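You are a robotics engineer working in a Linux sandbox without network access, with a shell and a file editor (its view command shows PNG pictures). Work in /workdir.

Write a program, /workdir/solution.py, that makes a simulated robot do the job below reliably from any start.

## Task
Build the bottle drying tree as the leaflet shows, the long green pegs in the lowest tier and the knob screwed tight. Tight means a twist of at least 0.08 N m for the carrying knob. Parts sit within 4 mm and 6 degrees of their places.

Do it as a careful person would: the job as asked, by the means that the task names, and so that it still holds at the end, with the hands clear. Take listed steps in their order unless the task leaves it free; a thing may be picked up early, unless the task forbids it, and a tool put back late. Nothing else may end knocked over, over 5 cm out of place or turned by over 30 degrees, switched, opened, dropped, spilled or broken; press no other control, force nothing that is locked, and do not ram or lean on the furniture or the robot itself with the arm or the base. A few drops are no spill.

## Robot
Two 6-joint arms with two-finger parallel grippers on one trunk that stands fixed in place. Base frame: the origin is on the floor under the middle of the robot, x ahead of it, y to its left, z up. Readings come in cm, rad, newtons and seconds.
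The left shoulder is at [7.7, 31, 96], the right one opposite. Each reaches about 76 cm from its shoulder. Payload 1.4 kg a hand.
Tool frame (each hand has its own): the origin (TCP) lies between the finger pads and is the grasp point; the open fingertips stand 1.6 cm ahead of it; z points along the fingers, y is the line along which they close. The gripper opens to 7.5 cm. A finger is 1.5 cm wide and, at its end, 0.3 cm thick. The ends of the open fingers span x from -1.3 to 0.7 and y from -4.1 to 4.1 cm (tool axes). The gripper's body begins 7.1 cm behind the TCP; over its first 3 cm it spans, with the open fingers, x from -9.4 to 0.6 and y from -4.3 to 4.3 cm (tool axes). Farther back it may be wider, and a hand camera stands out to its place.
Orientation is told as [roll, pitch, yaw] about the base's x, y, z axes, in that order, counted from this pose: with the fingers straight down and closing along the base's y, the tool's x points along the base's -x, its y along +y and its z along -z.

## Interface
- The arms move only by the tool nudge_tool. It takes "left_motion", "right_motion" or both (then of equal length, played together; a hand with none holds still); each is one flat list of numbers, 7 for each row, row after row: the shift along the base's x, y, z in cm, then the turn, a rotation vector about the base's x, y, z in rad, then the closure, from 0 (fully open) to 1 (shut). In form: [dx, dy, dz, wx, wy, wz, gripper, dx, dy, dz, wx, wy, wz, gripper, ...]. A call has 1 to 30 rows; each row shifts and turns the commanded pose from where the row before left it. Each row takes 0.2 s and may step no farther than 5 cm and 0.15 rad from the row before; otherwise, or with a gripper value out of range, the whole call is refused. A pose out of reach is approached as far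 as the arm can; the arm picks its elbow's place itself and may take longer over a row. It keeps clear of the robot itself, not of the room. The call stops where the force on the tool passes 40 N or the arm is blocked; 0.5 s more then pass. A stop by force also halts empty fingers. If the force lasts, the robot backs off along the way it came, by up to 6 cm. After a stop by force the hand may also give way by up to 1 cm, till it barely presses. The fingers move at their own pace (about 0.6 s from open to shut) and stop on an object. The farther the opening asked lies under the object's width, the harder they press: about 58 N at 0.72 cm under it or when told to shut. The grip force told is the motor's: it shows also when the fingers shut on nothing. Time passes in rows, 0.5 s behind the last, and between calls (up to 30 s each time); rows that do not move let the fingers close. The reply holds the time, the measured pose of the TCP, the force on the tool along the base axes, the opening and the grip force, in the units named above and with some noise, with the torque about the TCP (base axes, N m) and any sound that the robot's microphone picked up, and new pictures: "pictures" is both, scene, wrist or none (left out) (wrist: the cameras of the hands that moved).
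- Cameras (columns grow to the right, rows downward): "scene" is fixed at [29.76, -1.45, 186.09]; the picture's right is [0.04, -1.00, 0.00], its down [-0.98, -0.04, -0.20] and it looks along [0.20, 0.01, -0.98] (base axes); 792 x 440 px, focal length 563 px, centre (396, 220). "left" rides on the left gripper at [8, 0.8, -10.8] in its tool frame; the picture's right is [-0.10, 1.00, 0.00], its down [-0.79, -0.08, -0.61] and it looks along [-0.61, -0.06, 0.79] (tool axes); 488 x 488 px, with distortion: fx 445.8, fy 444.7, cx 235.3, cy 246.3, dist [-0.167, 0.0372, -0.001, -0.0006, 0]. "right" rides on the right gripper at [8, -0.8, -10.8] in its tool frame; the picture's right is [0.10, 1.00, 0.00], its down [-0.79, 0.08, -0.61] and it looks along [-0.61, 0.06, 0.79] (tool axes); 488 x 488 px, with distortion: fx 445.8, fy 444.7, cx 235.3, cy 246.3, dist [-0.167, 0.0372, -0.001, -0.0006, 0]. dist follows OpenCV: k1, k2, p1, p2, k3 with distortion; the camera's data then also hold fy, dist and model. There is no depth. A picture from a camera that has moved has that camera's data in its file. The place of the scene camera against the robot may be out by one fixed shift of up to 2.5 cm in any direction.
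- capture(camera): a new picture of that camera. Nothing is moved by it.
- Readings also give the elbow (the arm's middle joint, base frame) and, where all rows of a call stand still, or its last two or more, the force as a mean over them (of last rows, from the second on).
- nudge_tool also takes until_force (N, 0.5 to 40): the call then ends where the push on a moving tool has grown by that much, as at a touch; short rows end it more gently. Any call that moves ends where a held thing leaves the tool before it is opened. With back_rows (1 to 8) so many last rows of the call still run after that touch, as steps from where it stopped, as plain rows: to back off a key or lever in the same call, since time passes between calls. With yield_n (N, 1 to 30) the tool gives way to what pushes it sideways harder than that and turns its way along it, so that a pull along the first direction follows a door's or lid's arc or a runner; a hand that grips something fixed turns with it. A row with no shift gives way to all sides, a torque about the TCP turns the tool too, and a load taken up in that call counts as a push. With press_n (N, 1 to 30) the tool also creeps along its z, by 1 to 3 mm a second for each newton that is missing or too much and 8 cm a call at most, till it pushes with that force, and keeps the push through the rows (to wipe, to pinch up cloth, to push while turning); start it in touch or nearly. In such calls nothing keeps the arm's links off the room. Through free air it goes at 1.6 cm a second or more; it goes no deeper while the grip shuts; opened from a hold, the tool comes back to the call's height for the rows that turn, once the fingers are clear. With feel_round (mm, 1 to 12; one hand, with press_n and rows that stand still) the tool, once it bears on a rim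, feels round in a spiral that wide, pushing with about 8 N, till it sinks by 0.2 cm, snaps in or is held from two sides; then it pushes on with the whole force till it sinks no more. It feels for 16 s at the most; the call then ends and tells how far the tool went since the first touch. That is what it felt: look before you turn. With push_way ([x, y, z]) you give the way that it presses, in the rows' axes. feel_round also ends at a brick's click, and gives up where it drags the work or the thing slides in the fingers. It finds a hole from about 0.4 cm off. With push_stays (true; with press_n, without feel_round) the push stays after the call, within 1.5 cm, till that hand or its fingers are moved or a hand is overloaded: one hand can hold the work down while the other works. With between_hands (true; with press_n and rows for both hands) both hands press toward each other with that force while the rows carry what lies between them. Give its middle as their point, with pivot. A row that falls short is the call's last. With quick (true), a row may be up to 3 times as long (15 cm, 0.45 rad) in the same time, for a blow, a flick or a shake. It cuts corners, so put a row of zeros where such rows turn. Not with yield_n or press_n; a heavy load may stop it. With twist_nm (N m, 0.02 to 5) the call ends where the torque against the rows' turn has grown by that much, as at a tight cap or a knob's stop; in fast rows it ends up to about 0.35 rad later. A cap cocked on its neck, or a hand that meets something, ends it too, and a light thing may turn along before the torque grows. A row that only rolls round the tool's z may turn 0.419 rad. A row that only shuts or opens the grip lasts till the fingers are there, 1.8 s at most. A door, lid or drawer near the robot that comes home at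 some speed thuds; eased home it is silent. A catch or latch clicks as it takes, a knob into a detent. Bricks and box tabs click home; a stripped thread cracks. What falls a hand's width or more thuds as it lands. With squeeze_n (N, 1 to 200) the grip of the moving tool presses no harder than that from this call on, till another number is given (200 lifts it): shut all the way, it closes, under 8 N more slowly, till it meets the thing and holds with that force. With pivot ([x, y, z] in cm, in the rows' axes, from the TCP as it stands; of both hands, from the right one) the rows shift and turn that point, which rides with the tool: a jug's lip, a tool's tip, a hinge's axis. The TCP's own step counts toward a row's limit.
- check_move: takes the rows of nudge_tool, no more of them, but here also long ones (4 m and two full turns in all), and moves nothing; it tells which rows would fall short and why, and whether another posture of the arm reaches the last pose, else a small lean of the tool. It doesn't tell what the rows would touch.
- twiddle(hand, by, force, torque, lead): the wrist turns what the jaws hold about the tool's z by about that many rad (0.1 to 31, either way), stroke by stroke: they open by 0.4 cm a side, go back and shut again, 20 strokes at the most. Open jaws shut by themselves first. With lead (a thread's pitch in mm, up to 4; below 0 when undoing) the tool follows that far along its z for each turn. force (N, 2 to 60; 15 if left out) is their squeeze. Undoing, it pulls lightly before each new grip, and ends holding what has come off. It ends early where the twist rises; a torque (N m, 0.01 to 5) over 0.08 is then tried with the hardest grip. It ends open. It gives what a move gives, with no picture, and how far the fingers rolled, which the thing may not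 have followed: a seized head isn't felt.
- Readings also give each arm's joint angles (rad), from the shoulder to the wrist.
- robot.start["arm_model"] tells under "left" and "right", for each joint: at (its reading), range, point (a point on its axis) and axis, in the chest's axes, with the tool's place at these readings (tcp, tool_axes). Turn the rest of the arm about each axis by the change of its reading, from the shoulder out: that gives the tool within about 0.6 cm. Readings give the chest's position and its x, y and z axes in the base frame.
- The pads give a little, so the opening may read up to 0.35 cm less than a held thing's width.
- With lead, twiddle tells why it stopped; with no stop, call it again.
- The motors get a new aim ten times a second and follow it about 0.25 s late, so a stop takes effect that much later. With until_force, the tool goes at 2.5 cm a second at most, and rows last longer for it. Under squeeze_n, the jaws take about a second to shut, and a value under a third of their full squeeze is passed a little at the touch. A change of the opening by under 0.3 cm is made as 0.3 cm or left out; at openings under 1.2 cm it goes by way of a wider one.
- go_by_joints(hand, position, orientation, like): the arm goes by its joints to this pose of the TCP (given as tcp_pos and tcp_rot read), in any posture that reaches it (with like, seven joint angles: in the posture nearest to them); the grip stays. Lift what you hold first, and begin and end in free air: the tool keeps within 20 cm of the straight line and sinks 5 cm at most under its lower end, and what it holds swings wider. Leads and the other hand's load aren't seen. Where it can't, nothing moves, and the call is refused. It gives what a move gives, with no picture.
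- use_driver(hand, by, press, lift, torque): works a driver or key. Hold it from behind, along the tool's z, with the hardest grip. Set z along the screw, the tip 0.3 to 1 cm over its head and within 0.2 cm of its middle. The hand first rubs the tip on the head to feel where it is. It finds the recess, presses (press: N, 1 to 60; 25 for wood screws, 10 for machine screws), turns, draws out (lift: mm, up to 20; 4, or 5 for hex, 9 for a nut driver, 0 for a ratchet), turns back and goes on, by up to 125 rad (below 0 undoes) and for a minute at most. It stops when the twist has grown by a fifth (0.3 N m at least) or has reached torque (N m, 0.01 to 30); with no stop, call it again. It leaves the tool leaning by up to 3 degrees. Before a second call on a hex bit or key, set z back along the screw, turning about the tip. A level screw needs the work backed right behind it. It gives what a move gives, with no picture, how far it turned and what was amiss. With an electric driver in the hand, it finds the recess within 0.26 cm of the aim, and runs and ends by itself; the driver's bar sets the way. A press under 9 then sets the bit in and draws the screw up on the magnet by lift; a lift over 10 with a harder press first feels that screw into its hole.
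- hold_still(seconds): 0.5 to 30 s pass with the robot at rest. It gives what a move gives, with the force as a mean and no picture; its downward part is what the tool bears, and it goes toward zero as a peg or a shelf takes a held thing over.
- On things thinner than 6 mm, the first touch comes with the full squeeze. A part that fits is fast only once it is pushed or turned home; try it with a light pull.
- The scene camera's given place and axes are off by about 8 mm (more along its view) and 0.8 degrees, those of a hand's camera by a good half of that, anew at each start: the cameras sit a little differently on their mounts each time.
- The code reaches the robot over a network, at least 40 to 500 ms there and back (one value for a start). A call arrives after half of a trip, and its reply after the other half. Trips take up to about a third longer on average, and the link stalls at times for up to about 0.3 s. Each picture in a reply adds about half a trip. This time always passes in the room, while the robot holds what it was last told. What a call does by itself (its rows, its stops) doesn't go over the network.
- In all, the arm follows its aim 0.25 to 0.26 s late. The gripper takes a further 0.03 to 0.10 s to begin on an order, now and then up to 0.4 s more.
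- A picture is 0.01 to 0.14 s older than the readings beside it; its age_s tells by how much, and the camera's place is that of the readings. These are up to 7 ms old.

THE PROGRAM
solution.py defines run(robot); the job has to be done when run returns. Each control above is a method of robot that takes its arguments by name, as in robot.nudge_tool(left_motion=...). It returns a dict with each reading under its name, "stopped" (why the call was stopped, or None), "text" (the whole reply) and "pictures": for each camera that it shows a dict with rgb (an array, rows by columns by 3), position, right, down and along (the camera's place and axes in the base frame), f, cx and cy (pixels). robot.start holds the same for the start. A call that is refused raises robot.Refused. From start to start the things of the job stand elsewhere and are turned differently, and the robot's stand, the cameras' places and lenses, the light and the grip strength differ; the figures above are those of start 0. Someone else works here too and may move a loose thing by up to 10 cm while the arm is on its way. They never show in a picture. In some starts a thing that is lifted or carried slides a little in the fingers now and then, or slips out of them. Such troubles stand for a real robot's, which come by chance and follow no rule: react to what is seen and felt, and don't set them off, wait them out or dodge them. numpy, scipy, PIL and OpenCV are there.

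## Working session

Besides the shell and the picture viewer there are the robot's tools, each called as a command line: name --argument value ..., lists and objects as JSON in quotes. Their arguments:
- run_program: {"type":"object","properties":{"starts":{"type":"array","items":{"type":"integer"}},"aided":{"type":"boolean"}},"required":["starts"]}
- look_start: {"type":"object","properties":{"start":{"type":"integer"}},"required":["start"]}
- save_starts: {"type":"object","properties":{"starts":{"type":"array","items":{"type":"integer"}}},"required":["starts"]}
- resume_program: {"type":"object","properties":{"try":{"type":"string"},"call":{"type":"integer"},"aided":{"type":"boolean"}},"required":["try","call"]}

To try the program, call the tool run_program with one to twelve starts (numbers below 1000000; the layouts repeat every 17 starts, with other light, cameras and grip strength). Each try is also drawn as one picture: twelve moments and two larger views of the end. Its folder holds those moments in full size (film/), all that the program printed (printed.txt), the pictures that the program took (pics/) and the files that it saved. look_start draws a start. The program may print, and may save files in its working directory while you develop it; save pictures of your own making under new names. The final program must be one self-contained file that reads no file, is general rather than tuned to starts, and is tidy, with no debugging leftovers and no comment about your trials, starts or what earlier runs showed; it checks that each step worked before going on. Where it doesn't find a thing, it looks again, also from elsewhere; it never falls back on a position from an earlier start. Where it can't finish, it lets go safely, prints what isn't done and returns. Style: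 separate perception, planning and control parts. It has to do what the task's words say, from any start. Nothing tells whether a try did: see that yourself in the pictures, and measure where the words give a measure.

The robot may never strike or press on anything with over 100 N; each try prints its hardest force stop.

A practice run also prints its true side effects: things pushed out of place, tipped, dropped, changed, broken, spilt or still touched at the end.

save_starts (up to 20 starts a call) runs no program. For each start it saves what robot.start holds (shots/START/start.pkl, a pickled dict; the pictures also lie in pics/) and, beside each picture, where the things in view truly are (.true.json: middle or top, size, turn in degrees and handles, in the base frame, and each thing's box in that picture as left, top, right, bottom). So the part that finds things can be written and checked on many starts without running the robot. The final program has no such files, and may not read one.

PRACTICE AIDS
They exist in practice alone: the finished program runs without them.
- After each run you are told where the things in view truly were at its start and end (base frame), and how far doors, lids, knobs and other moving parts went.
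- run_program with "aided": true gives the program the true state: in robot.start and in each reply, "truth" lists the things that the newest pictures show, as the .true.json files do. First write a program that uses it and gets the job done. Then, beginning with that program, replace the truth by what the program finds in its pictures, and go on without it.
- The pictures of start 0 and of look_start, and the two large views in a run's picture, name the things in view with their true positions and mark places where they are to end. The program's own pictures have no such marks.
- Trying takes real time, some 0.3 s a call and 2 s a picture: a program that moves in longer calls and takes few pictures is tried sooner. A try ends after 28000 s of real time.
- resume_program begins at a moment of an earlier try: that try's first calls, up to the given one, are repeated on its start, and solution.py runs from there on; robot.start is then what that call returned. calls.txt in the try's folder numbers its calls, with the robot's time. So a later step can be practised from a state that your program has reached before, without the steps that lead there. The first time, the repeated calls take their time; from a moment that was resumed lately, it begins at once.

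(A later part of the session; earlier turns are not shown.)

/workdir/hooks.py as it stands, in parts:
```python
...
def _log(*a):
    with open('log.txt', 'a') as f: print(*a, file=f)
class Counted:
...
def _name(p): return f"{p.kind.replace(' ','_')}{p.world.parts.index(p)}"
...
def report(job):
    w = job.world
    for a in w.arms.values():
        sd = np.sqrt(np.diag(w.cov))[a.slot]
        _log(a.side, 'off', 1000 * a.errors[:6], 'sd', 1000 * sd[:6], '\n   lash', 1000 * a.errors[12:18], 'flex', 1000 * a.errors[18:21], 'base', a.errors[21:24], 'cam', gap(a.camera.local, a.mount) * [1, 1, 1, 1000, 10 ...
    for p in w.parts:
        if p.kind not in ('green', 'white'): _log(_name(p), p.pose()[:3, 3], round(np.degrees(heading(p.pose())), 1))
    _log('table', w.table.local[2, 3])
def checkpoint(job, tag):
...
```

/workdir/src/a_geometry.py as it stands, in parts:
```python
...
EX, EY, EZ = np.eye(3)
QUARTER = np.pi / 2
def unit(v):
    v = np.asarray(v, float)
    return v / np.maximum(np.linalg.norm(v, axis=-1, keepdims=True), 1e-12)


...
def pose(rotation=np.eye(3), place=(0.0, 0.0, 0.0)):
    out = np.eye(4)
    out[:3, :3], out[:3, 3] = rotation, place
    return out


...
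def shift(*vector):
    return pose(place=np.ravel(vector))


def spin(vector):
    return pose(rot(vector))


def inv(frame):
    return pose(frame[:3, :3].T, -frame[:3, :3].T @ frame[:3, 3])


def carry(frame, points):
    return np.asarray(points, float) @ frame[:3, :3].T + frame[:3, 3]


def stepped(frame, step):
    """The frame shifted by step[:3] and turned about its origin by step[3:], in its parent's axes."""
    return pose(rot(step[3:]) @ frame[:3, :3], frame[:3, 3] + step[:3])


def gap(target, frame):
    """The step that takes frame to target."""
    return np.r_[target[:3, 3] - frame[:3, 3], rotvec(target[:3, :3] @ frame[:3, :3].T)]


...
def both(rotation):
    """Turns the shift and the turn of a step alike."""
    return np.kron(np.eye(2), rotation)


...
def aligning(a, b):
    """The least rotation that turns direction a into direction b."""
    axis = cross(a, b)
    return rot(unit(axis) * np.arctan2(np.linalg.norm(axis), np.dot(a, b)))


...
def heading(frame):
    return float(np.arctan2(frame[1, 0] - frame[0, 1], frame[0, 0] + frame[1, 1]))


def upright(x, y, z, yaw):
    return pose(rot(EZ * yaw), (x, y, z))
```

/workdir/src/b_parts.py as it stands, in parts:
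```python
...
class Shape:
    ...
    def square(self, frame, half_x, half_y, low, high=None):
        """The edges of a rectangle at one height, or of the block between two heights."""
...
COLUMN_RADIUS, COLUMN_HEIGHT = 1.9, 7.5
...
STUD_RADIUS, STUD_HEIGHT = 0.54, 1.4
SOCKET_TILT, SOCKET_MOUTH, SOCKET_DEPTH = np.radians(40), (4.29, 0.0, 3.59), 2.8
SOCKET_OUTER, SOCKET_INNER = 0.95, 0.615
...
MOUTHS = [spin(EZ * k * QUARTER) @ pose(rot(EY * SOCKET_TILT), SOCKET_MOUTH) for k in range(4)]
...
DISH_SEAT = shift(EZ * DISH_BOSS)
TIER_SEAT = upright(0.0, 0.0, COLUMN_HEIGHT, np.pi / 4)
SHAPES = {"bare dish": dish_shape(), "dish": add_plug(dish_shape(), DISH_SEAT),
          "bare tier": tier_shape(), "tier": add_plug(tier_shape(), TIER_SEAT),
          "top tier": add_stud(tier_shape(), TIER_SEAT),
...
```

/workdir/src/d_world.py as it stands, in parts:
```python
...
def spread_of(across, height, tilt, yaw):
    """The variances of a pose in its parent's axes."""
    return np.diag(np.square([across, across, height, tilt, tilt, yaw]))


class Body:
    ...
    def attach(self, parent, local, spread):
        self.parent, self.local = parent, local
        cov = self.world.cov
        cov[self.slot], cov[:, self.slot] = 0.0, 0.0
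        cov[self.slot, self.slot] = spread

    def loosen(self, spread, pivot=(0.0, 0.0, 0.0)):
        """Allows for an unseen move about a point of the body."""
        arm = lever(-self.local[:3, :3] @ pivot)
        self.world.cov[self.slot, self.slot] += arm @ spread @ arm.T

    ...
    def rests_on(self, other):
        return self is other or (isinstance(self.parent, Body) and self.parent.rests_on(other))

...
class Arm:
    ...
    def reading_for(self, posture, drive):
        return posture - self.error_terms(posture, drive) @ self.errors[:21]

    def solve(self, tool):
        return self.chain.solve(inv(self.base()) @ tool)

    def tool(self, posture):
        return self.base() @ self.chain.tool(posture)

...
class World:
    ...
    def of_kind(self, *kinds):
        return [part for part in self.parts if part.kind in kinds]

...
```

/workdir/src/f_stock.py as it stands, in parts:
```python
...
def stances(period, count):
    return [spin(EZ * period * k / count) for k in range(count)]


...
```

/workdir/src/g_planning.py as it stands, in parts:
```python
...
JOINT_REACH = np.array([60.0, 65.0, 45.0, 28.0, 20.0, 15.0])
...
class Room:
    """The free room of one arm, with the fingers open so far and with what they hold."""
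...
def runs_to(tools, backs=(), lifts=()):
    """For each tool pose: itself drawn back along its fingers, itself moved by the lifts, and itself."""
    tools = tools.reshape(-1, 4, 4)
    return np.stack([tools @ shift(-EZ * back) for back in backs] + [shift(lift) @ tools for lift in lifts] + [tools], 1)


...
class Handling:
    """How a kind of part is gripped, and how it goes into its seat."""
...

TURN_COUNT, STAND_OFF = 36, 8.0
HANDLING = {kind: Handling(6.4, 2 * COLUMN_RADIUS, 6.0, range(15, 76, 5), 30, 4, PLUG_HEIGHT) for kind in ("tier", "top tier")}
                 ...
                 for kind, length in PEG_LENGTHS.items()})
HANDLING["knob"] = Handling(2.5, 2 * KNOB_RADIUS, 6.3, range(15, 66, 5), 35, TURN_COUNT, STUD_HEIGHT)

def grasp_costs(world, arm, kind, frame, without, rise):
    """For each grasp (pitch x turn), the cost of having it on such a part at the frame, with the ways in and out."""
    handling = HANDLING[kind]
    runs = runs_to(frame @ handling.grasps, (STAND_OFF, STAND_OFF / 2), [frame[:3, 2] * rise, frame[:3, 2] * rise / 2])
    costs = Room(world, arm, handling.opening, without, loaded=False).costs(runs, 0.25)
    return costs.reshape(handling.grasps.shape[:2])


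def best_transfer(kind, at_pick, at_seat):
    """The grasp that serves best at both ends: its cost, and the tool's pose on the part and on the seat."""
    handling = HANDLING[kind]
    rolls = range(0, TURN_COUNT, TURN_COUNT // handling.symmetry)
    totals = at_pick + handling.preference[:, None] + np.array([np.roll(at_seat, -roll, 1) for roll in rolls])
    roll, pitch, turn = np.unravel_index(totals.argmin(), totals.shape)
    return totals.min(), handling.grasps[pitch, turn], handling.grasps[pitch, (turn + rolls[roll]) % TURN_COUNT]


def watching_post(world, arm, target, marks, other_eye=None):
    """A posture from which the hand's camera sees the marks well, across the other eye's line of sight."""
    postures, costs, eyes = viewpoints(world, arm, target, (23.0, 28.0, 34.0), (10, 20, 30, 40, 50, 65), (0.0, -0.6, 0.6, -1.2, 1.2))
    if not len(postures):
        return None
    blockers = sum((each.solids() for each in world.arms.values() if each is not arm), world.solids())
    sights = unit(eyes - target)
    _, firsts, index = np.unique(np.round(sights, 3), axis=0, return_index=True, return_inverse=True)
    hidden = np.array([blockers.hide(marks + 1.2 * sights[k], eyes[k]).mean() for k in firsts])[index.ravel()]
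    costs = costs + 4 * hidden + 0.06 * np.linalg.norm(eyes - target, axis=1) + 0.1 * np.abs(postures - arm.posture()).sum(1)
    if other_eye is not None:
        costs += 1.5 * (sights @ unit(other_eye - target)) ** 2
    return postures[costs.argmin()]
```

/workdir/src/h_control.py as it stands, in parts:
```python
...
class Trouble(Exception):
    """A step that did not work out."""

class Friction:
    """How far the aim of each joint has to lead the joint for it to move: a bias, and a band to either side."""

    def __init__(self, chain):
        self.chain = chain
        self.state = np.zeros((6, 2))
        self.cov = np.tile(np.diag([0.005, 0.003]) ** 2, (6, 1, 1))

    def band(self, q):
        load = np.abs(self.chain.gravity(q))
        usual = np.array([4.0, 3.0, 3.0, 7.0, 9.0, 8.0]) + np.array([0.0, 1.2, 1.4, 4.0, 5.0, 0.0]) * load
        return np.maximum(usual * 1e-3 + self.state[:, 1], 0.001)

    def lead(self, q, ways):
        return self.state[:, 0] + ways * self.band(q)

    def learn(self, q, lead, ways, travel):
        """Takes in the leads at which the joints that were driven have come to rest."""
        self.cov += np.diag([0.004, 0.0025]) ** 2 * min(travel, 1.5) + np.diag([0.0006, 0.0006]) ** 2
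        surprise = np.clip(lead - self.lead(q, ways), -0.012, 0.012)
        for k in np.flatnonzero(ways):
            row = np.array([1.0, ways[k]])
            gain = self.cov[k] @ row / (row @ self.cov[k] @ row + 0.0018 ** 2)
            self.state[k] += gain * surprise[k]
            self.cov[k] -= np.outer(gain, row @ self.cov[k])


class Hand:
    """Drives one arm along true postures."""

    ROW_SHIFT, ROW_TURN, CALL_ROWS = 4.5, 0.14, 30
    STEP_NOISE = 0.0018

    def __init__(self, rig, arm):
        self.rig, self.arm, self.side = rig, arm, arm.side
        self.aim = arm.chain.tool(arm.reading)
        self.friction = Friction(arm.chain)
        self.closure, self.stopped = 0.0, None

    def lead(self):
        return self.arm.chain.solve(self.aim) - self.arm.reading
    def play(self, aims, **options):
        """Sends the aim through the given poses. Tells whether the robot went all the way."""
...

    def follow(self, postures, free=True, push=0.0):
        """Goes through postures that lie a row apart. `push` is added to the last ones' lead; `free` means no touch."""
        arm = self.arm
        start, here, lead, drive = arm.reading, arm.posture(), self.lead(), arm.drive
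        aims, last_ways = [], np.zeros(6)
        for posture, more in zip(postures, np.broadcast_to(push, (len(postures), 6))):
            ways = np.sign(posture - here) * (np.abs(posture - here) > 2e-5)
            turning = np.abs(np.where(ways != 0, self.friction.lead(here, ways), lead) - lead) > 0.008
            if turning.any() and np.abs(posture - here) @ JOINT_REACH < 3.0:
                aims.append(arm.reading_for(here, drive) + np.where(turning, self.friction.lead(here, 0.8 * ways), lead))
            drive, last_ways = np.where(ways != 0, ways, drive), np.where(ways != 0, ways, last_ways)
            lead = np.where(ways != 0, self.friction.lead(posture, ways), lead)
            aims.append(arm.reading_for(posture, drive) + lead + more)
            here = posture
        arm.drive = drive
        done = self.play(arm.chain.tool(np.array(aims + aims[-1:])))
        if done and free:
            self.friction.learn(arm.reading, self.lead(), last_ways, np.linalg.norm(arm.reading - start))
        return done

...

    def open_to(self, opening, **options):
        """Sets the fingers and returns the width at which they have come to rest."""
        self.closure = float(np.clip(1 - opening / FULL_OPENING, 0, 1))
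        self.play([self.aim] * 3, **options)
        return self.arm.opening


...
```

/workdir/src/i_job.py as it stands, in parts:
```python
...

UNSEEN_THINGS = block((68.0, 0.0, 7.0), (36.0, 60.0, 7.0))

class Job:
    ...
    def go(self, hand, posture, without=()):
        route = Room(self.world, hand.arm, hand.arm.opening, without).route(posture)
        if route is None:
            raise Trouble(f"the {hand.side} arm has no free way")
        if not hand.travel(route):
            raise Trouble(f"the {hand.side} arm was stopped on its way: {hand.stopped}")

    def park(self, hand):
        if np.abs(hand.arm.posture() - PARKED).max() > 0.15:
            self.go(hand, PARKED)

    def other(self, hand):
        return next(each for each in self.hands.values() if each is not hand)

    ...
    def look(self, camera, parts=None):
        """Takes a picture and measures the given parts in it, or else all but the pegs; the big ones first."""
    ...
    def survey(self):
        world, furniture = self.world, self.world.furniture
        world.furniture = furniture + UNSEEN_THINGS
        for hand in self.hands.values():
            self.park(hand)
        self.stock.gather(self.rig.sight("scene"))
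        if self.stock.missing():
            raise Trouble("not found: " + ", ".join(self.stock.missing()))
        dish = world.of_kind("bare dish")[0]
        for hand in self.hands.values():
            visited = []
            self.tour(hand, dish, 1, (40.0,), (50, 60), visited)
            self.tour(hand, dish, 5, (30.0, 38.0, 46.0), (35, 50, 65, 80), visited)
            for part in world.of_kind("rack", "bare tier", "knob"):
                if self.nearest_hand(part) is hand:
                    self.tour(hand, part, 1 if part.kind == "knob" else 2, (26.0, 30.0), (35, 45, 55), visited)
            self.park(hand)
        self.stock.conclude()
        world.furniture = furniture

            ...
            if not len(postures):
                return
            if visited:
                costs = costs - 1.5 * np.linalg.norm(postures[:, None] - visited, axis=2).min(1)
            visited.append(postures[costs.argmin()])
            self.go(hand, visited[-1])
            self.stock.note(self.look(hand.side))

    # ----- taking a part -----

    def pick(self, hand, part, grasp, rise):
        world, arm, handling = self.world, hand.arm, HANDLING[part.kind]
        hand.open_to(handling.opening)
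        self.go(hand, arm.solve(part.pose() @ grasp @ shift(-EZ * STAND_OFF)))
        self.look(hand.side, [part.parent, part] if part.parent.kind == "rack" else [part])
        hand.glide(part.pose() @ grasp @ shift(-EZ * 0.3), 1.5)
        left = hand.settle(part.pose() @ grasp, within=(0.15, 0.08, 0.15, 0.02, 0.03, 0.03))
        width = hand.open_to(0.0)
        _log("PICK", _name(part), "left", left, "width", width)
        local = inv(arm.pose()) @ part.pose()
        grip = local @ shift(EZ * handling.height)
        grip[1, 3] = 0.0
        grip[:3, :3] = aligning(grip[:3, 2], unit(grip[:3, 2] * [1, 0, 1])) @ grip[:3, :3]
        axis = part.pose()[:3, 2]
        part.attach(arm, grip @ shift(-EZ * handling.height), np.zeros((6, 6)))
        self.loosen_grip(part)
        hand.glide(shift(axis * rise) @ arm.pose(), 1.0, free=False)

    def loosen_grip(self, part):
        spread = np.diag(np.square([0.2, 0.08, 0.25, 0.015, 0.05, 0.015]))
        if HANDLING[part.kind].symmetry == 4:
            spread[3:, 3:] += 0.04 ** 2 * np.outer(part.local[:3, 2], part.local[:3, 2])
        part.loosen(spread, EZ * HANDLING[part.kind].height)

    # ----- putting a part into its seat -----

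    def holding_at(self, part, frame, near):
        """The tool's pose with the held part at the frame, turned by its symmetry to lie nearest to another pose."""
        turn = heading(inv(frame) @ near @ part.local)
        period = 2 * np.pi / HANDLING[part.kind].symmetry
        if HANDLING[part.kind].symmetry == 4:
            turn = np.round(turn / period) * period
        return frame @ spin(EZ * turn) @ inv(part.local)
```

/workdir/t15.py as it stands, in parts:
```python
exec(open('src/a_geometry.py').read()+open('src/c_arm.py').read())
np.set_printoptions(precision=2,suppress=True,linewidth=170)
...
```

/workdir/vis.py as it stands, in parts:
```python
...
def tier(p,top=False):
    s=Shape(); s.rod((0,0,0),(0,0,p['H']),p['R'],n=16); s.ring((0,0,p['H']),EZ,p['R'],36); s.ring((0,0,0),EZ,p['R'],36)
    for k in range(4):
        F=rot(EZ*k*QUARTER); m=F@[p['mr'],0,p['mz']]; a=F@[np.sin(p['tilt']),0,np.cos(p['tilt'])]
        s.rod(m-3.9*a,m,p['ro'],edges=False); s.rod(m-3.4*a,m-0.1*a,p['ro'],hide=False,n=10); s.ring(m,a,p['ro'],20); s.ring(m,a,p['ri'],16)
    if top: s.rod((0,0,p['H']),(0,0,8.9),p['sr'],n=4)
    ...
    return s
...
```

```bash
cd /workdir && python3 - <<'E'
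s=open('src/b_parts.py').read()
s=s.replace("(4.29, 0.0, 3.59), 2.8","(4.29, 0.0, 3.59), 2.4")
s=s.replace("TIER_SEAT = upright(0.0, 0.0, COLUMN_HEIGHT, np.pi / 4)\n","TIER_SEAT = upright(0.0, 0.0, COLUMN_HEIGHT, np.pi / 4)\nPEG_SEATS = [mouth @ shift(-EZ * SOCKET_DEPTH) for mouth in MOUTHS]\n")
open('src/b_parts.py','w').write(s)

s=open('src/h_control.py').read()
i=s.index("    def learn("); j=s.index("class Hand:")
s=s[:i]+'''    def learn(self, q, lead, ways, travel):
        """Takes in the leads at which the joints that were driven have come to rest."""
        self.cov += np.diag([0.003, 0.0015]) ** 2 * min(travel, 1.5)
        surprise = np.clip(lead - self.lead(q, ways), -0.012, 0.012)
        for k in np.flatnonzero(ways):
            row = np.array([1.0, ways[k]])
            gain = self.cov[k] @ row / (row @ self.cov[k] @ row + 0.003 ** 2)
            self.state[k] += gain * surprise[k]
            self.cov[k] -= np.outer(gain, row @ self.cov[k])


'''+s[j:]
i=s.index("    def follow("); j=s.index("    def open_to(")
s=s[:i]+'''    def follow(self, postures, free=True):
        """Goes through postures that lie a row apart. `free` says that nothing is touched, so friction can be learnt."""
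        arm = self.arm
        start, here, lead, drive = arm.reading, arm.posture(), self.lead(), arm.drive
        aims, runs = [], np.zeros(6)
        for posture in postures:
            ways = np.sign(posture - here) * (np.abs(posture - here) > 2e-5)
            turning = np.abs(np.where(ways != 0, self.friction.lead(here, ways), lead) - lead) > 0.008
            if turning.any() and np.abs(posture - here) @ JOINT_REACH < 3.0:
                aims.append(arm.reading_for(here, drive) + np.where(turning, self.friction.lead(here, 0.8 * ways), lead))
            runs = np.where(ways * runs < 0, 0.0, runs) + posture - here
            drive = np.where(ways != 0, ways, drive)
            lead = np.where(ways != 0, self.friction.lead(posture, ways), lead)
            aims.append(arm.reading_for(posture, drive) + lead)
            here = posture
        arm.drive = drive
        done = self.play(arm.chain.tool(np.array(aims + aims[-1:])))
        if done and free:
            self.friction.learn(arm.reading, self.lead(), np.sign(runs) * (np.abs(runs) > 0.015),
                                np.linalg.norm(arm.reading - start))
        return done

    def travel(self, route, pace=4.0):
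        """Goes straight in the joints from posture to posture."""
        postures, here = [], self.arm.posture()
        for there in route:
            shares = eased(np.linalg.norm((there - here) * JOINT_REACH) / pace)
            postures += [here + share * (there - here) for share in shares] + [there]
            here = there
        return self.follow(postures[:-1])

    def glide(self, goal, pace=1.0, free=True):
        """Takes the tool straight to the goal."""
        start = self.arm.pose()
        step = gap(goal, start)
        shares = eased(max(np.linalg.norm(step[:3]), 15 * np.linalg.norm(step[3:])) / pace)
        return self.follow(self.arm.solve(np.array([stepped(start, step * share) for share in shares])), free)

    def run_up(self, start, goal):
        """Comes to the goal from a start close by, with every joint under way, which repeats better than a small step."""
        first, last = self.arm.solve(start), self.arm.solve(goal)
        more = np.sign(last - first) * np.maximum(self.friction.band(last) - np.abs(last - first), 0)
        left = np.array([1.0, 1.0, 1.0, 0.75, 0.52, 0.33, 0.18, 0.08, 0.02, 0.0])[:, None]
        return self.follow(last + left * (first - last) - left ** 3 * more, free=False)

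'''+s[j:]
s=s.replace("    STEP_NOISE = 0.0018\n","")
s=s.replace('''class Friction:''','''def eased(rows):
    """Shares of a way that takes about so many rows, gentle at both ends."""
    shares = np.linspace(0, 1, int(1.15 * rows) + 3)[1:]
    return 0.5 * shares + 0.25 * (1 - np.cos(np.pi * shares))


class Friction:''')
s=s.replace("[4.0, 3.0, 3.0, 7.0, 9.0, 8.0]","[5.0, 3.0, 3.0, 6.0, 10.0, 9.0]").replace("[0.0, 1.2, 1.4, 4.0, 5.0, 0.0]","[0.0, 1.1, 1.4, 4.0, 5.0, 0.0]")
open('src/h_control.py','w').write(s)

s=open('src/g_planning.py').read()
i=s.index("def best_transfer("); j=s.index("def watching_post(")
s=s[:i]+'''def best_transfer(kind, at_pick, at_seat):
    """The grasp that serves best at both ends, and its cost."""
    handling = HANDLING[kind]
    rolls = range(0, TURN_COUNT, TURN_COUNT // handling.symmetry)
    totals = at_pick + handling.preference[:, None] + np.min([np.roll(at_seat, -roll, 1) for roll in rolls], 0)
    return totals.min(), handling.grasps[np.unravel_index(totals.argmin(), totals.shape)]


def best_seating(world, arm, part, seat):
    """Of the turns in which the held part fits the seat, the easiest; None if none can be made."""
    handling = HANDLING[part.kind]
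    ways = np.array(stances(2 * np.pi, handling.symmetry))
    lifts = [seat[:3, 2] * (handling.depth + HOVER) * share for share in (1.0, 0.5)]
    runs = runs_to(seat @ ways @ inv(part.local), (STAND_OFF, STAND_OFF / 2), lifts)
    costs = Room(world, arm, handling.opening, loaded=False).costs(runs, 0.0)
    return ways[costs.argmin()] if np.isfinite(costs.min()) else None


@contextlib.contextmanager
def supposing(body, local):
    """Lets plans be made as if the body stood elsewhere."""
    true, body.local = body.local, local
    try:
        yield
    finally:
        body.local = true


def arc(pivot, tools, angle, shares, drift=np.zeros(3)):
    """Where tool poses get to (n x shares x 4 x 4) as they turn about the upright through the pivot, which drifts."""
    return np.stack([shift(pivot + share * drift) @ spin(EZ * angle * share) @ shift(-pivot) @ tools.reshape(-1, 4, 4)
                     for share in shares], 1)


def best_turning(world, arm, dish, tier, angle):
    """The grasp on the tier that serves best to turn the tree by the angle, and its cost."""
    handling, frame = HANDLING["turning"], tier.pose()
    costs = grasp_costs(world, arm, "turning", frame, [tier], 0.0) + handling.preference[:, None]
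    with supposing(dish, dish.local @ spin(EZ * angle)):
        costs += grasp_costs(world, arm, "turning", tier.pose(), [tier], 0.0)
    tree = [part for part in world.parts if part.rests_on(dish) and part is not dish]
    fine = np.isfinite(costs)
    if fine.any():
        runs = arc(frame[:3, 3], frame @ handling.grasps[fine], angle, np.linspace(0, 1, 13)[1:-1])
        costs[fine] += Room(world, arm, handling.width, tree).costs(runs, 0.8)
    return costs.min(), handling.grasps[np.unravel_index(costs.argmin(), costs.shape)]


'''+s[j:]
s=s.replace("TURN_COUNT, STAND_OFF = 36, 8.0","TURN_COUNT, STAND_OFF, HOVER = 36, 8.0, 3.0")
s=s.replace('''HANDLING["knob"]''','''HANDLING["turning"] = Handling(6.5, 2 * COLUMN_RADIUS, 5.4, range(15, 76, 5), 30, 4, 0.0)
HANDLING["knob"]''')
open('src/g_planning.py','w').write(s)
s=open('src/a_geometry.py').read()
s="import contextlib\n\n"+s
open('src/a_geometry.py','w').write(s)

s=open('src/i_job.py').read()
s=s[:s.index("    # ----- taking a part -----")]+'''    # ----- taking a part -----

    def reach_for(self, hand, part, grasp, handling):
        """Brings the open fingers round a part, after a look from close by, and shuts them."""
        arm = hand.arm
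        hand.open_to(handling.opening)
        self.go(hand, arm.solve(part.pose() @ grasp @ shift(-EZ * STAND_OFF)))
        sight = self.look(hand.side, self.under(part) + [part])
        if not sight.fits[part].sound:
            raise Trouble(f"the {part.kind} is not where it was")
        goal = part.pose() @ grasp
        hand.glide(goal @ shift(-EZ * 2.5), 1.5)
        hand.glide(goal, 0.7)
        _log("REACH", _name(part), (inv(goal) @ arm.pose())[:3, 3] * 10)
        width = hand.open_to(0.0)
        if not -0.5 < width - handling.width < 0.3:
            raise Trouble(f"the fingers shut to {width:.1f} cm on the {part.kind}")

    def under(self, part):
        """What a part rests on, from the table up."""
        return [other for other in sorted(self.world.parts, key=lambda each: each.pose()[2, 3])
                if other is not part and part.rests_on(other)]

    def pick(self, hand, part, grasp):
        arm, handling = hand.arm, HANDLING[part.kind]
        self.reach_for(hand, part, grasp, handling)
        axis, holder = part.pose()[:3, 2], part.parent
        grip = inv(arm.pose()) @ part.pose() @ shift(EZ * handling.height)
        grip[1, 3] = 0.0
        grip[:3, :3] = aligning(grip[:3, 2], unit(grip[:3, 2] * [1, 0, 1])) @ grip[:3, :3]
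        part.attach(arm, grip @ shift(-EZ * handling.height), np.zeros((6, 6)))
        self.loosen_grip(part)
        hand.glide(shift(axis * LIFT) @ arm.pose(), 0.8, free=False)
        if holder.kind == "rack":
            holder.loosen(spread_of(0.15, 0.0, 0.0, 0.02))

    def loosen_grip(self, part, scale=1.0):
        """Allows for a slide of the held part between the pads."""
        spread = np.diag(np.square([0.25, 0.08, 0.25, 0.015, 0.05, 0.015]))
        if HANDLING[part.kind].symmetry == 4:
            spread[3:, 3:] += 0.04 ** 2 * np.outer(part.local[:3, 2], part.local[:3, 2])
        part.loosen(spread * scale ** 2, EZ * HANDLING[part.kind].height)

    # ----- putting a part into its seat -----

    def watch(self, cameras, part, base):
        """Measures the held part and the tree. Tells whether any of the cameras saw the part."""
        return any([self.look(camera, self.under(base) + [base, part]).fits[part].sound for camera in cameras])

    def post(self, helper, marks, other_eye):
        posture = watching_post(self.world, helper.arm, marks.mean(0), marks, other_eye)
        if posture is not None:
            self.go(helper, posture)

    def enter(self, hand, part, base, seat):
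        """Carries the held part over its seat and starts it in. Returns the seat as the part lies in it."""
        world, arm, helper, depth = self.world, hand.arm, self.other(hand), HANDLING[part.kind].depth
        way = best_seating(world, arm, part, base.pose() @ seat)
        if way is None:
            raise Trouble(f"the {part.kind} can't be brought to its place")
        seat = seat @ way
        mouth, trim = seat @ shift(EZ * depth), np.zeros(3)

        def tool_at(height):
            return base.pose() @ mouth @ shift(trim + EZ * height) @ inv(part.local)

        def offset():
            return (inv(base.pose() @ mouth) @ part.pose())[:3, 3]

        self.go(hand, arm.solve(tool_at(HOVER)))
        self.post(helper, carry(base.pose() @ mouth, np.arange(5)[:, None] * EZ), arm.camera.pose()[:3, 3])
        for attempt in range(6):
            self.loosen_grip(part)
            if not self.watch([helper.side, hand.side], part, base):
                raise Trouble(f"the {part.kind} isn't seen in the hand")
            _log("seen", offset() * 10)
            hand.glide(tool_at(1.8), 0.7)
            for gain in (0.9, 0.5):
                hand.run_up(tool_at(1.8), tool_at(0.5))
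                miss = offset() - EZ * 0.5
                trim -= gain * miss * [1, 1, 0.5]
                _log("rehearsed", miss * 10)
                if gain > 0.8:
                    self.watch([helper.side], part, base)
            hand.run_up(tool_at(1.4), tool_at(-0.6))
            _log("ENTER", _name(part), attempt, offset() * 10)
            if offset()[2] < -0.25:
                return seat
            hand.glide(tool_at(1.8), 0.7, free=False)
            self.dish.loosen(spread_of(0.2, 0.0, 0.0, 0.015))
        raise Trouble(f"the {part.kind} doesn't go in")

    def insert(self, hand, part, base, seat):
        arm, helper, handling = hand.arm, self.other(hand), HANDLING[part.kind]
        seat = self.enter(hand, part, base, seat)
        hand.glide(base.pose() @ seat @ shift(-EZ * 0.1) @ inv(part.local), 0.4, free=False)
        self.dish.loosen(spread_of(0.3, 0.0, 0.0, 0.02))
        self.loosen_grip(part)
        self.watch([helper.side], part, base)
        _log("BOTTOM", (inv(base.pose() @ seat) @ part.pose())[:3, 3] * 10)
        hand.open_to(handling.opening)
        axes = both(seat[:3, :3])
        part.attach(base, seat, axes @ spread_of(0.04, 0.4, 0.02, 0.03 if handling.symmetry == 4 else 0.0) @ axes.T)
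        hand.glide(arm.pose() @ shift(-EZ * STAND_OFF), 1.5)
        self.dish.loosen(spread_of(0.15, 0.0, 0.0, 0.01))
        self.watch([helper.side, hand.side], part, base)
        _log("SEATED", _name(part), gap(np.eye(4), inv(seat) @ part.local) * [10, 10, 10, 57, 57, 57])
        self.park(helper)

    # ----- the steps of the leaflet -----

    @property
    def dish(self):
        return self.world.of_kind("dish")[0]

    def tiers(self):
        return sorted((tier for tier in self.world.of_kind("tier", "top tier") if tier.rests_on(self.dish)),
                      key=lambda tier: tier.pose()[2, 3])

    def loose(self, kind):
        return [part for part in self.world.of_kind(kind) if not part.rests_on(self.dish)]

    def free_seats(self, tier):
        taken = [part.local[:3, 3] for part in self.world.of_kind("green", "white") if part.parent is tier]
        return [seat for seat in PEG_SEATS if all(np.linalg.norm(place - seat[:3, 3]) > 2.0 for place in taken)]

    def picks(self, kind):
        """For each hand, the loose parts of a kind that it can take, with the costs of the grasps on them."""
        tables = {hand: [(part, grasp_costs(self.world, hand.arm, kind, part.pose(), [part], LIFT)) for part in self.loose(kind)]
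                  for hand in self.hands.values()}
        return {hand: [each for each in table if np.isfinite(each[1]).any()] for hand, table in tables.items()}

    def transfers(self, kind, picks, base, seats):
        """The ways to get such a part into one of the seats, the easiest first: (cost, hand, part, grasp, seat)."""
        found = []
        for hand, table in picks.items():
            for seat in seats if table else ():
                at_seat = grasp_costs(self.world, hand.arm, kind, base.pose() @ seat, [], HANDLING[kind].depth + HOVER)
                for part, at_pick in table:
                    cost, grasp = best_transfer(kind, at_pick, at_seat)
                    found.append((cost - 0.05 * len(table), hand, part, grasp, seat))
        return sorted((each for each in found if np.isfinite(each[0])), key=lambda each: each[0])

    def stack(self, kind):
        base = (self.tiers() or [self.dish])[-1]
        seat = DISH_SEAT if base is self.dish else TIER_SEAT
        options = self.transfers(kind, self.picks(kind), base, [seat])
        if not options:
            raise Trouble(f"no {kind} can be brought to the tree")
        cost, hand, part, grasp, _ = options[0]
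        _log("STACK", _name(part), hand.side, cost, "pitch", np.degrees(np.arccos(-grasp[2, 2])))
        self.pick(hand, part, grasp)
        self.insert(hand, part, base, seat)
        self.park(hand)

    def peg(self, tier, colour):
        picks, seats, dish = self.picks(colour), self.free_seats(tier), self.dish
        options = self.transfers(colour, picks, tier, seats)
        if not options or options[0][0] > EASY:
            turnings = {0.0: options[0][0] - 1.0} if options else {}
            for angle in np.radians([30, -30, 45, -45, 60, -60, 90, -90, 120, -120, 150, -150, 180]):
                with supposing(dish, dish.local @ spin(EZ * angle)):
                    then = self.transfers(colour, picks, tier, seats)
                if then:
                    turnings[angle] = then[0][0] + 0.3 * abs(angle) + 0.05 * abs(self.turned + angle)
            _log("TURNINGS", {round(np.degrees(a)): round(c, 2) for a, c in turnings.items()})
            if not turnings:
                raise Trouble(f"no {colour} peg can be brought to the tree")
            angle = min(turnings, key=turnings.get)
            if angle:
                return self.turn_tree(tier, angle)
        cost, hand, part, grasp, seat = options[0]
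        _log("PEG", _name(part), hand.side, cost, "pitch", np.degrees(np.arccos(-grasp[2, 2])), "az", np.degrees(heading(tier.pose() @ seat)))
        self.pick(hand, part, grasp)
        self.insert(hand, part, tier, seat)
        self.park(hand)

    def turn_tree(self, tier, angle):
        """Turns the tree on the table by its top tier, as far toward the angle as one easy stroke goes."""
        dish, handling = self.dish, HANDLING["turning"]
        for angle in np.clip(angle, -QUARTER, QUARTER) * np.array([1.0, 0.7, 0.5, 0.3]):
            cost, grasp, hand = min(((*best_turning(self.world, hand.arm, dish, tier, angle), hand) for hand in self.hands.values()),
                                    key=lambda option: option[0])
            if cost < 3 * EASY:
                break
        if not np.isfinite(cost):
            raise Trouble("the tree can't be turned")
        _log("TURN", np.degrees(angle), hand.side, cost, "pitch", np.degrees(np.arccos(-grasp[2, 2])))
        arm = hand.arm
        self.reach_for(hand, tier, grasp, handling)
        held, pivot = inv(arm.pose()) @ dish.pose(), dish.pose()[:3, 3]
        drift = np.clip(self.home - pivot, -2.0, 2.0) * [1, 1, 0]
        hand.follow(arm.solve(arc(pivot, arm.pose(), angle, eased(abs(angle) / 0.08), drift)[0]), free=False)
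        hand.open_to(handling.opening)
        dish.local = upright(*(inv(self.world.table.pose()) @ shift(drift) @ dish.pose())[:3, 3], heading(dish.local) + angle)
        dish.loosen(spread_of(0.4, 0.0, 0.0, 0.07))
        tier.loosen(spread_of(0.02, 0.1, 0.005, 0.04))
        self.turned += angle
        hand.glide(arm.pose() @ shift(-EZ * STAND_OFF), 1.5)
        self.look(hand.side, self.under(tier) + [tier])
        self.park(hand)
        self.look("scene", self.under(tier) + [tier])

    def next_step(self):
        """Does the next thing that the leaflet asks for. Tells whether there was one."""
        tiers = self.tiers()
        if tiers and self.free_seats(tiers[-1]):
            self.peg(tiers[-1], "green" if len(tiers) == 1 else "white")
        elif len(tiers) < 3:
            self.stack("top tier" if len(tiers) == 2 else "tier")
        else:
            return False
        return True
'''
s=s.replace("UNSEEN_THINGS =","LIFT, EASY = 4.0, 1.3\nUNSEEN_THINGS =")
s=s.replace("        world.furniture = furniture\n","        world.furniture = furniture\n        self.home, self.turned = self.dish.pose()[:3, 3], 0.0\n")
open('src/i_job.py','w').write(s)
E
cat > x2.py <<'E'
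def run(robot):
    robot = Counted(robot); job = Job(robot)
    job.survey(); report(job); checkpoint(job, 'survey')
    for p, e in job.stock.evidence.items():
        if len(e) < 5: _log(_name(p), e)
    for _ in range(40):
        if not job.next_step(): break
        checkpoint(job, 'step')
E
python3 build.py hooks.py x2.py && python3 -c "import solution"
```

```text
1778 lines
```

run_program --starts '[11]'

```text
start 11: the program ran to its end; ended at 1264 s after 494 calls; force stops 0; side effects: none; picture: runs/011_start11/film.png
truly, at the start (base frame, cm): drip dish middle [48.7, 2.3, 76.7], turned 1.0 degrees; tree tier middle [67.5, 23.6, 78.7], turned -88.0 degrees; long bottle peg middle [53.6, -33.5, 81.3], turned -97.0 degrees; long bottle peg middle [54.2, -28.9, 81.3], turned -97.0 degrees; long bottle peg middle [44.7, 32.3, 81.3], turned -89.0 degrees; long bottle peg middle [44.9, 27.7, 81.3], turned -89.0 degrees; tree tier middle [56.1, 39.8, 78.7], turned 18.0 degrees; short bottle peg middle [48.8, -32.9, 79.5], turned -97.0 degrees; short bottle peg middle [49.4, -28.3, 79.5], turned -97.0 degrees; short bottle peg middle [49.9, -23.8, 79.5], turned -97.0 degrees; short bottle peg middle [54.7, -24.3, 79.5], turned -97.0 degrees; top tier middle [61.2, -45.8, 78.4], turned -9.0 degrees; short bottle peg middle [40.2, 22.9, 79.5], turned -89.0 degrees; short bottle peg middle [40.1, 27.5, 79.5], turned -89.0 degrees; short bottle peg middle [39.9, 32.1, 79.5], turned -89.0 degrees; short bottle peg middle [45.0, 23.1, 79.5], turned -89.0 degrees
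truly, at the end (base frame, cm): drip dish middle [49.3, 3.0, 76.7], turned -77.0 degrees; tree tier middle [49.3, 3.0, 89.7], turned -125.0 degrees; long bottle peg middle [50.7, -3.9, 84.1], turned -90.0 degrees; long bottle peg middle [42.5, 1.7, 84.1], turned 130.0 degrees; long bottle peg middle [56.2, 4.4, 84.1], turned -150.0 degrees; long bottle peg middle [48.0, 9.9, 84.1], turned -173.0 degrees; tree tier middle [49.3, 3.0, 82.2], turned -79.0 degrees; short bottle peg middle [50.3, -2.7, 97.8], turned -68.0 degrees; short bottle peg middle [43.6, 2.0, 97.8], turned -159.0 degrees; short bottle peg middle [48.4, 8.8, 97.8], turned 123.0 degrees; short bottle peg middle [46.0, -1.7, 90.3], turned -60.0 degrees; top tier middle [49.4, 3.0, 96.9], turned -80.0 degrees; short bottle peg middle [52.7, 7.8, 90.3], turned -160.0 degrees; short bottle peg middle [54.2, -0.3, 90.3], turned 180.0 degrees; short bottle peg middle [55.1, 4.0, 97.8], turned 104.0 degrees; short bottle peg middle [44.5, 6.4, 90.3], turned -104.0 degrees
```

```bash
cd /workdir && sed -n '/CHECKPOINT.*survey/,$p' runs/011_start11/log.txt | grep -v ' ok  sh' | grep -v '^white\|^green\|^seen' | cut -c1-200
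```

```text
== CHECKPOINT 51 survey t=149.7 cpu=13
top_tier17 [0.82 0.32]
tier15 [0.46 1.38]
tier16 [0.29 1.52]
STACK tier16 left -0.05529729641686852 pitch 29.999999999999993
REACH tier16 [-1.59  0.19 -0.43]
rehearsed [-0.67  0.43  0.39]
rehearsed [0.53 0.08 0.5 ]
ENTER tier16 0 [-0.18 -0.25 -6.08]
BOTTOM [0.38 0.91 0.19]
SEATED tier16 [-0.29  0.05 -0.24  0.    0.07 -0.01]
== CHECKPOINT 77 step t=215.1 cpu=16
PEG green4 left 0.3737336022484744 pitch 10.000000000000012 az -179.02359614118743
REACH green4 [-0.81  0.62  0.62]
rehearsed [-0.5  -0.56  0.64]
rehearsed [ 0.97 -0.58  0.18]
ENTER green4 0 [ 0.86  0.01 -6.52]
BOTTOM [ 1.85 -0.04 -0.79]
SEATED green4 [-0.14  0.28  0.29  1.6  -0.2   0.01]
== CHECKPOINT 102 step t=278.4 cpu=19
PEG green6 left 0.22482560283039105 pitch 14.999999999999996 az 90.46261012026416
REACH green6 [-1.47 -0.67 -1.69]
rehearsed [-0.47  0.69  1.03]
rehearsed [ 1.27  0.44 -0.47]
ENTER green6 0 [-1.16 -0.65 -3.37]
BOTTOM [-0.38  0.06  0.66]
SEATED green6 [ 0.25  0.03  0.52 -0.49 -1.54 -0.  ]
== CHECKPOINT 126 step t=337.4 cpu=22
PEG green11 right 0.5599443866949667 pitch 14.999999999999996 az -89.9985536431821
REACH green11 [3.08 0.34 2.15]
rehearsed [-1.87 -0.31 -2.22]
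rehearsed [-0.04  0.06 -1.37]
ENTER green11 0 [ 0.54 -0.34 -6.46]
BOTTOM [ 0.22 -1.26 -1.27]
SEATED green11 [-0.27 -0.16  0.54 -0.94  1.54  0.01]
== CHECKPOINT 150 step t=398.5 cpu=25
TURNINGS {-60: np.float64(0.95), -90: np.float64(0.8), 120: np.float64(2.2), -120: np.float64(0.89), 150: np.float64(1.2), -150: np.float64(1.12), 180: np.float64(1.29)}
TURN -90.0 right 1.046203035124476 pitch 40.00000000000001
REACH tier16 [ 1.71 -0.95 -0.6 ]
== CHECKPOINT 164 step t=433.6 cpu=26
PEG green9 right 0.24656664770666764 pitch 19.999999999999993 az -88.26822408703799
REACH green9 [-0.05  0.35 -0.6 ]
rehearsed [ 0.24 -0.16  0.07]
rehearsed [-1.68 -0.1  -0.1 ]
ENTER green9 0 [ 0.73  0.44 -5.75]
BOTTOM [-0.23 -0.72 -0.45]
SEATED green9 [-0.26  0.15  0.81 -0.08  1.91  0.01]
== CHECKPOINT 188 step t=494.7 cpu=29
STACK tier15 left 0.16646332279486004 pitch 45.0
REACH tier15 [-1.46  1.91 -0.53]
   c198 dish0        BAD sh0.10 q0.67 t1.00 s0.5 mm[ 1.3 -0.3 -0.3] deg[0.  0.1 0.1]
rehearsed [0.85 0.33 0.5 ]
   c202 dish0        BAD sh0.11 q0.69 t1.00 s0.4 mm[ 0.  -0.2 -0.2] deg[ 0. -0.  0.]
rehearsed [-1.   -0.3   0.66]
ENTER tier15 0 [-0.1  -0.46 -7.05]
   c206 dish0        BAD sh0.11 q0.69 t1.00 s0.3 mm[-0.4 -0.2 -1.4] deg[ 0.  0. -0.]
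BOTTOM [ 0.61  0.39 -0.4 ]
   c209 dish0        BAD sh0.11 q0.70 t1.00 s1.1 mm[-0.4 -0.3 -1.4] deg[ 0. -0. -0.]
SEATED tier15 [-0.17 -0.13  0.4  -0.09 -0.14  0.43]
== CHECKPOINT 212 step t=557.1 cpu=32
PEG white13 right -0.12478387043136713 pitch 14.999999999999996 az -132.35009513654143
REACH white13 [-2.11 -0.99  1.18]
rehearsed [ 1.16 -0.46  0.6 ]
rehearsed [ 1.26 -0.1   0.31]
ENTER white13 0 [ 0.64 -0.14 -5.91]
BOTTOM [ 1.44 -0.01  0.65]
SEATED white13 [-0.09  0.05  0.23  1.78  0.51  0.01]
== CHECKPOINT 236 step t=620.5 cpu=35
PEG white2 left -0.11835576292925232 pitch 10.000000000000012 az 137.76235841309358
REACH white2 [-0.72 -0.98  0.2 ]
   c247 dish0        BAD sh0.07 q0.68 t1.00 s0.6 mm[-1.1 -0.3 -0.1] deg[ 0.  -0.1 -0.1]
rehearsed [-0.19  1.56 -0.33]
rehearsed [-1.18 -3.31  0.73]
ENTER white2 0 [-0.34 -0.36 -5.89]
BOTTOM [-1.38 -0.17  0.65]
   c258 dish0        BAD sh0.08 q0.70 t1.00 s0.8 mm[ 1.3 -0.5 -0.5] deg[0.1 0.1 0.1]
   c258 white2       BAD sh0.74 q0.90 t0.22 s2.0 mm[-0.2 -0.7  0.4] deg[-0.3 -0.8 -0.9]
SEATED white2 [ 0.02  0.06  0.02  0.93  0.57 -0.  ]
== CHECKPOINT 260 step t=682.5 cpu=38
TURNINGS {0: np.float64(1.32), 30: np.float64(0.67), -30: np.float64(0.69), 45: np.float64(0.56), -45: np.float64(0.62), 60: np.float64(0.55), -60: np.float64(0.64), 90: np.float64(0.52), -90: np.floa
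TURN 90.0 right 0.8286524293578508 pitch 40.00000000000001
REACH tier15 [ 0.09  0.1  -0.75]
== CHECKPOINT 273 step t=717.6 cpu=41
PEG white3 left 0.057935392244207934 pitch 4.999999999999992 az 135.6187813613875
REACH white3 [-1.96 -0.31 -0.79]
   c283 dish0        BAD sh0.09 q0.82 t1.00 s0.4 mm[ 1.1 -0.2  0.1] deg[0.  0.1 0.1]
   c284 dish0        BAD sh0.11 q0.69 t0.99 s0.1 mm[-0.5 -0.3 -0.2] deg[ 0.  -0.  -0.1]
rehearsed [ 0.74  0.49 -0.66]
   c287 dish0        BAD sh0.09 q0.80 t1.00 s1.0 mm[ 0.1 -0.3 -0.2] deg[ 0.1 -0.   0. ]
rehearsed [-0.99  0.92  0.76]
ENTER white3 0 [-0.42  0.1  -5.35]
   c291 dish0        BAD sh0.09 q0.82 t1.00 s0.1 mm[ 0.5 -0.2 -0.7] deg[ 0. -0.  0.]
BOTTOM [-1.14  0.47  0.34]
   c294 dish0        BAD sh0.09 q0.81 t1.00 s0.3 mm[ 0.6 -0.1 -0.5] deg[ 0. -0.  0.]
   c295 dish0        BAD sh0.13 q0.69 t1.00 s0.0 mm[ 0.1 -0.3 -0.2] deg[0. 0. 0.]
   c295 white3       BAD sh0.71 q0.88 t0.26 s2.2 mm[-0.3  0.1 -0.3] deg[-0.5 -0.8 -0.8]
SEATED white3 [ 0.03  0.03  1.11  0.73 -0.8   0.  ]
== CHECKPOINT 297 step t=779.3 cpu=44
TURNINGS {30: np.float64(0.8), 45: np.float64(0.69), 60: np.float64(0.67), 90: np.float64(0.69), 120: np.float64(0.88), -120: np.float64(1.16), 150: np.float64(1.06), -150: np.float64(1.14), 180: np.f
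TURN 59.99999999999999 right 0.5091247275367821 pitch 35.0
REACH tier15 [-0.01 -0.26 -1.3 ]
== CHECKPOINT 310 step t=811.9 cpu=46
PEG white5 left 0.3139796969600711 pitch 4.999999999999992 az 102.55912191984494
REACH white5 [-0.71 -0.21 -1.  ]
   c321 dish0        BAD sh0.15 q0.99 t0.89 s0.3 mm[ 0.4 -0.8 -0.7] deg[ 0.1  0.1 -0. ]
rehearsed [-0.83 -0.3   1.55]
rehearsed [1.06 0.06 0.5 ]
ENTER white5 0 [-0.35 -0.25 -5.78]
   c329 dish0        BAD sh0.15 q1.00 t1.00 s0.0 mm[ 0.2  0.2 -0.1] deg[ 0. -0. -0.]
BOTTOM [-0.48  0.77  1.52]
   c332 dish0        BAD sh0.15 q0.99 t0.98 s0.2 mm[ 0.4 -0.  -0.6] deg[ 0. -0. -0.]
SEATED white5 [ 0.16 -0.12 -0.11 -0.49 -1.57 -0.01]
== CHECKPOINT 336 step t=873.6 cpu=49
STACK top_tier17 right 0.09805985376265715 pitch 40.00000000000001
REACH top_tier17 [-1.03 -1.01  0.77]
rehearsed [-0.37  1.94 -5.68]
rehearsed [ 1.67 -0.48 -1.39]
ENTER top_tier17 0 [ 0.06 -0.09 -8.2 ]
BOTTOM [-0.4  -0.46  0.28]
SEATED top_tier17 [ 0.18  0.13  0.09 -0.13 -0.13  0.31]
== CHECKPOINT 360 step t=933.2 cpu=52
PEG white7 left -0.011127121165023096 pitch 10.000000000000012 az 145.88596710292472
REACH white7 [-0.33 -0.15 -0.04]
   c371 tier15       BAD sh0.15 q0.95 t1.00 s0.0 mm[-0.1 -0.3 -0.1] deg[ 0.   0.1 -0. ]
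rehearsed [ 0.94  1.12 -0.12]
rehearsed [-0.07 -0.7   0.49]
ENTER white7 0 [ 0.34  0.08 -6.08]
BOTTOM [-0.41 -0.09  0.71]
SEATED white7 [-0.05  0.04 -0.3   1.46  0.28  0.  ]
== CHECKPOINT 384 step t=994.0 cpu=55
PEG white14 right 0.11431444524925294 pitch 10.000000000000012 az -125.7708755040518
REACH white14 [-1.16 -0.16 -0.94]
   c396 tier15       BAD sh0.09 q0.88 t1.00 s0.8 mm[ 1.4 -0.3 -0.1] deg[0.1 0.2 0.1]
rehearsed [-1.01  0.6  -0.26]
rehearsed [ 0.68  1.28 -0.37]
ENTER white14 0 [ 0.25 -0.66 -6.33]
BOTTOM [0.41 0.32 0.62]
   c407 tier15       BAD sh0.10 q0.84 t1.00 s0.1 mm[ 0.1 -0.3 -0.2] deg[0.1 0.1 0. ]
SEATED white14 [-0.06  0.02  0.75  0.96  1.33  0.01]
== CHECKPOINT 410 step t=1060.4 cpu=58
TURNINGS {-30: np.float64(1.16), -45: np.float64(0.84), -60: np.float64(0.69), 90: np.float64(1.4), -90: np.float64(0.68), 120: np.float64(1.1), -120: np.float64(0.84), 150: np.float64(1.13), -150: np
TURN -90.0 left 1.2361207804923904 pitch 45.0
REACH top_tier17 [-1.8   0.81 -1.8 ]
== CHECKPOINT 423 step t=1093.1 cpu=59
PEG white12 right 0.1964774360689259 pitch 10.000000000000012 az -121.37197515480442
REACH white12 [ 0.81  0.93 -0.85]
   c434 dish0        BAD sh0.05 q1.00 t1.00 s0.3 mm[ 0.5 -0.6 -0.6] deg[0.1 0.  0. ]
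   c435 tier15       BAD sh0.09 q0.80 t1.00 s0.7 mm[ 0.6 -0.3 -0.1] deg[0.2 0.6 0. ]
rehearsed [-2.71  0.83 -1.16]
   c438 dish0        BAD sh0.05 q1.00 t1.00 s1.2 mm[ 0.1 -0.7 -0.7] deg[ 0.1 -0.   0.1]
rehearsed [ 2.25 -0.49  0.27]
ENTER white12 0 [ 3.63 -3.16 -1.54]
   c442 dish0        BAD sh0.05 q1.00 t1.00 s0.4 mm[ 0.1 -0.7 -1.1] deg[ 0. -0.  0.]
   c443 tier15       BAD sh0.11 q0.80 t1.00 s0.8 mm[ 0.1 -0.2 -0.2] deg[ 0.3  0.8 -0.1]
rehearsed [ 1.29 -0.82  0.61]
   c446 dish0        BAD sh0.06 q1.00 t1.00 s2.5 mm[-0.4 -0.8 -0.9] deg[ 0.1 -0.1  0. ]
rehearsed [0.1  0.25 1.1 ]
ENTER white12 1 [ 0.44  0.06 -6.35]
   c450 dish0        BAD sh0.06 q1.00 t1.00 s0.4 mm[-0.1 -0.8 -1.8] deg[ 0. -0. -0.]
BOTTOM [ 1.48  0.41 -0.1 ]
   c453 dish0        BAD sh0.05 q1.00 t1.00 s1.1 mm[-0.2 -0.8 -1.5] deg[ 0.1 -0.  -0. ]
   c454 tier15       BAD sh0.10 q0.82 t1.00 s0.6 mm[ 0.3 -0.1 -0.3] deg[-0.1 -0.6  0.1]
SEATED white12 [-0.06  0.01  0.26  0.03  1.82  0.01]
== CHECKPOINT 457 step t=1173.0 cpu=63
TURNINGS {-30: np.float64(1.55), -45: np.float64(0.83), -60: np.float64(0.66), -90: np.float64(0.66), -120: np.float64(0.76), -150: np.float64(1.07), 180: np.float64(1.43)}
TURN -59.99999999999999 left 0.869410882028876 pitch 45.0
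REACH top_tier17 [1.33 0.84 1.96]
== CHECKPOINT 470 step t=1204.8 cpu=64
PEG white10 right 0.3275362108872957 pitch 19.999999999999993 az -81.86695063801979
REACH white10 [-5.34  0.34 -0.72]
rehearsed [-2.86  1.55 -3.05]
rehearsed [1.03 0.14 0.53]
ENTER white10 0 [ 0.78 -0.59 -6.55]
BOTTOM [ 0.38  0.09 -0.96]
   c492 dish0        BAD sh0.08 q0.95 t1.00 s0.3 mm[-0.8 -0.2 -0.3] deg[ 0.  -0.1 -0. ]
SEATED white10 [-0.1   0.11  0.2   0.44  1.58  0.01]
== CHECKPOINT 494 step t=1264.0 cpu=66
```

```bash
cd /workdir && ls -l --time-style=full-iso runs/011_start11/ck | sort -k7 | awk '{print $7,$9}' | cut -c1-8,19- | tr '\n' ' '; ls runs/011_start11/film; du -sh runs/011_start11; df -h . | tail -1
```

```text
  12:32:32 51.pkl 12:33:33 77.pkl 12:34:35 102.pkl 12:35:34 126.pkl 12:36:42 150.pkl 12:37:20 164.pkl 12:38:22 188.pkl 12:39:20 212.pkl 12:40:07 236.pkl 12:40:57 260.pkl 12:41:32 273.pkl 12:42:24 297.pkl 12:43:05 310.pkl 12:44:18 336.pkl 12:45:11 360.pkl 12:46:06 384.pkl 12:47:10 410.pkl 12:48:01 423.pkl 12:49:39 457.pkl 12:50:29 470.pkl 12:51:38 494.pkl 00_0s.png
01_37s.png
02_81s.png
03_158s.png
04_237s.png
05_337s.png
06_461s.png
07_641s.png
08_801s.png
09_953s.png
10_1093s.png
11_1264s.png
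64M	runs/011_start11
/dev/vda        252G  1.9G   80G   3% /
```

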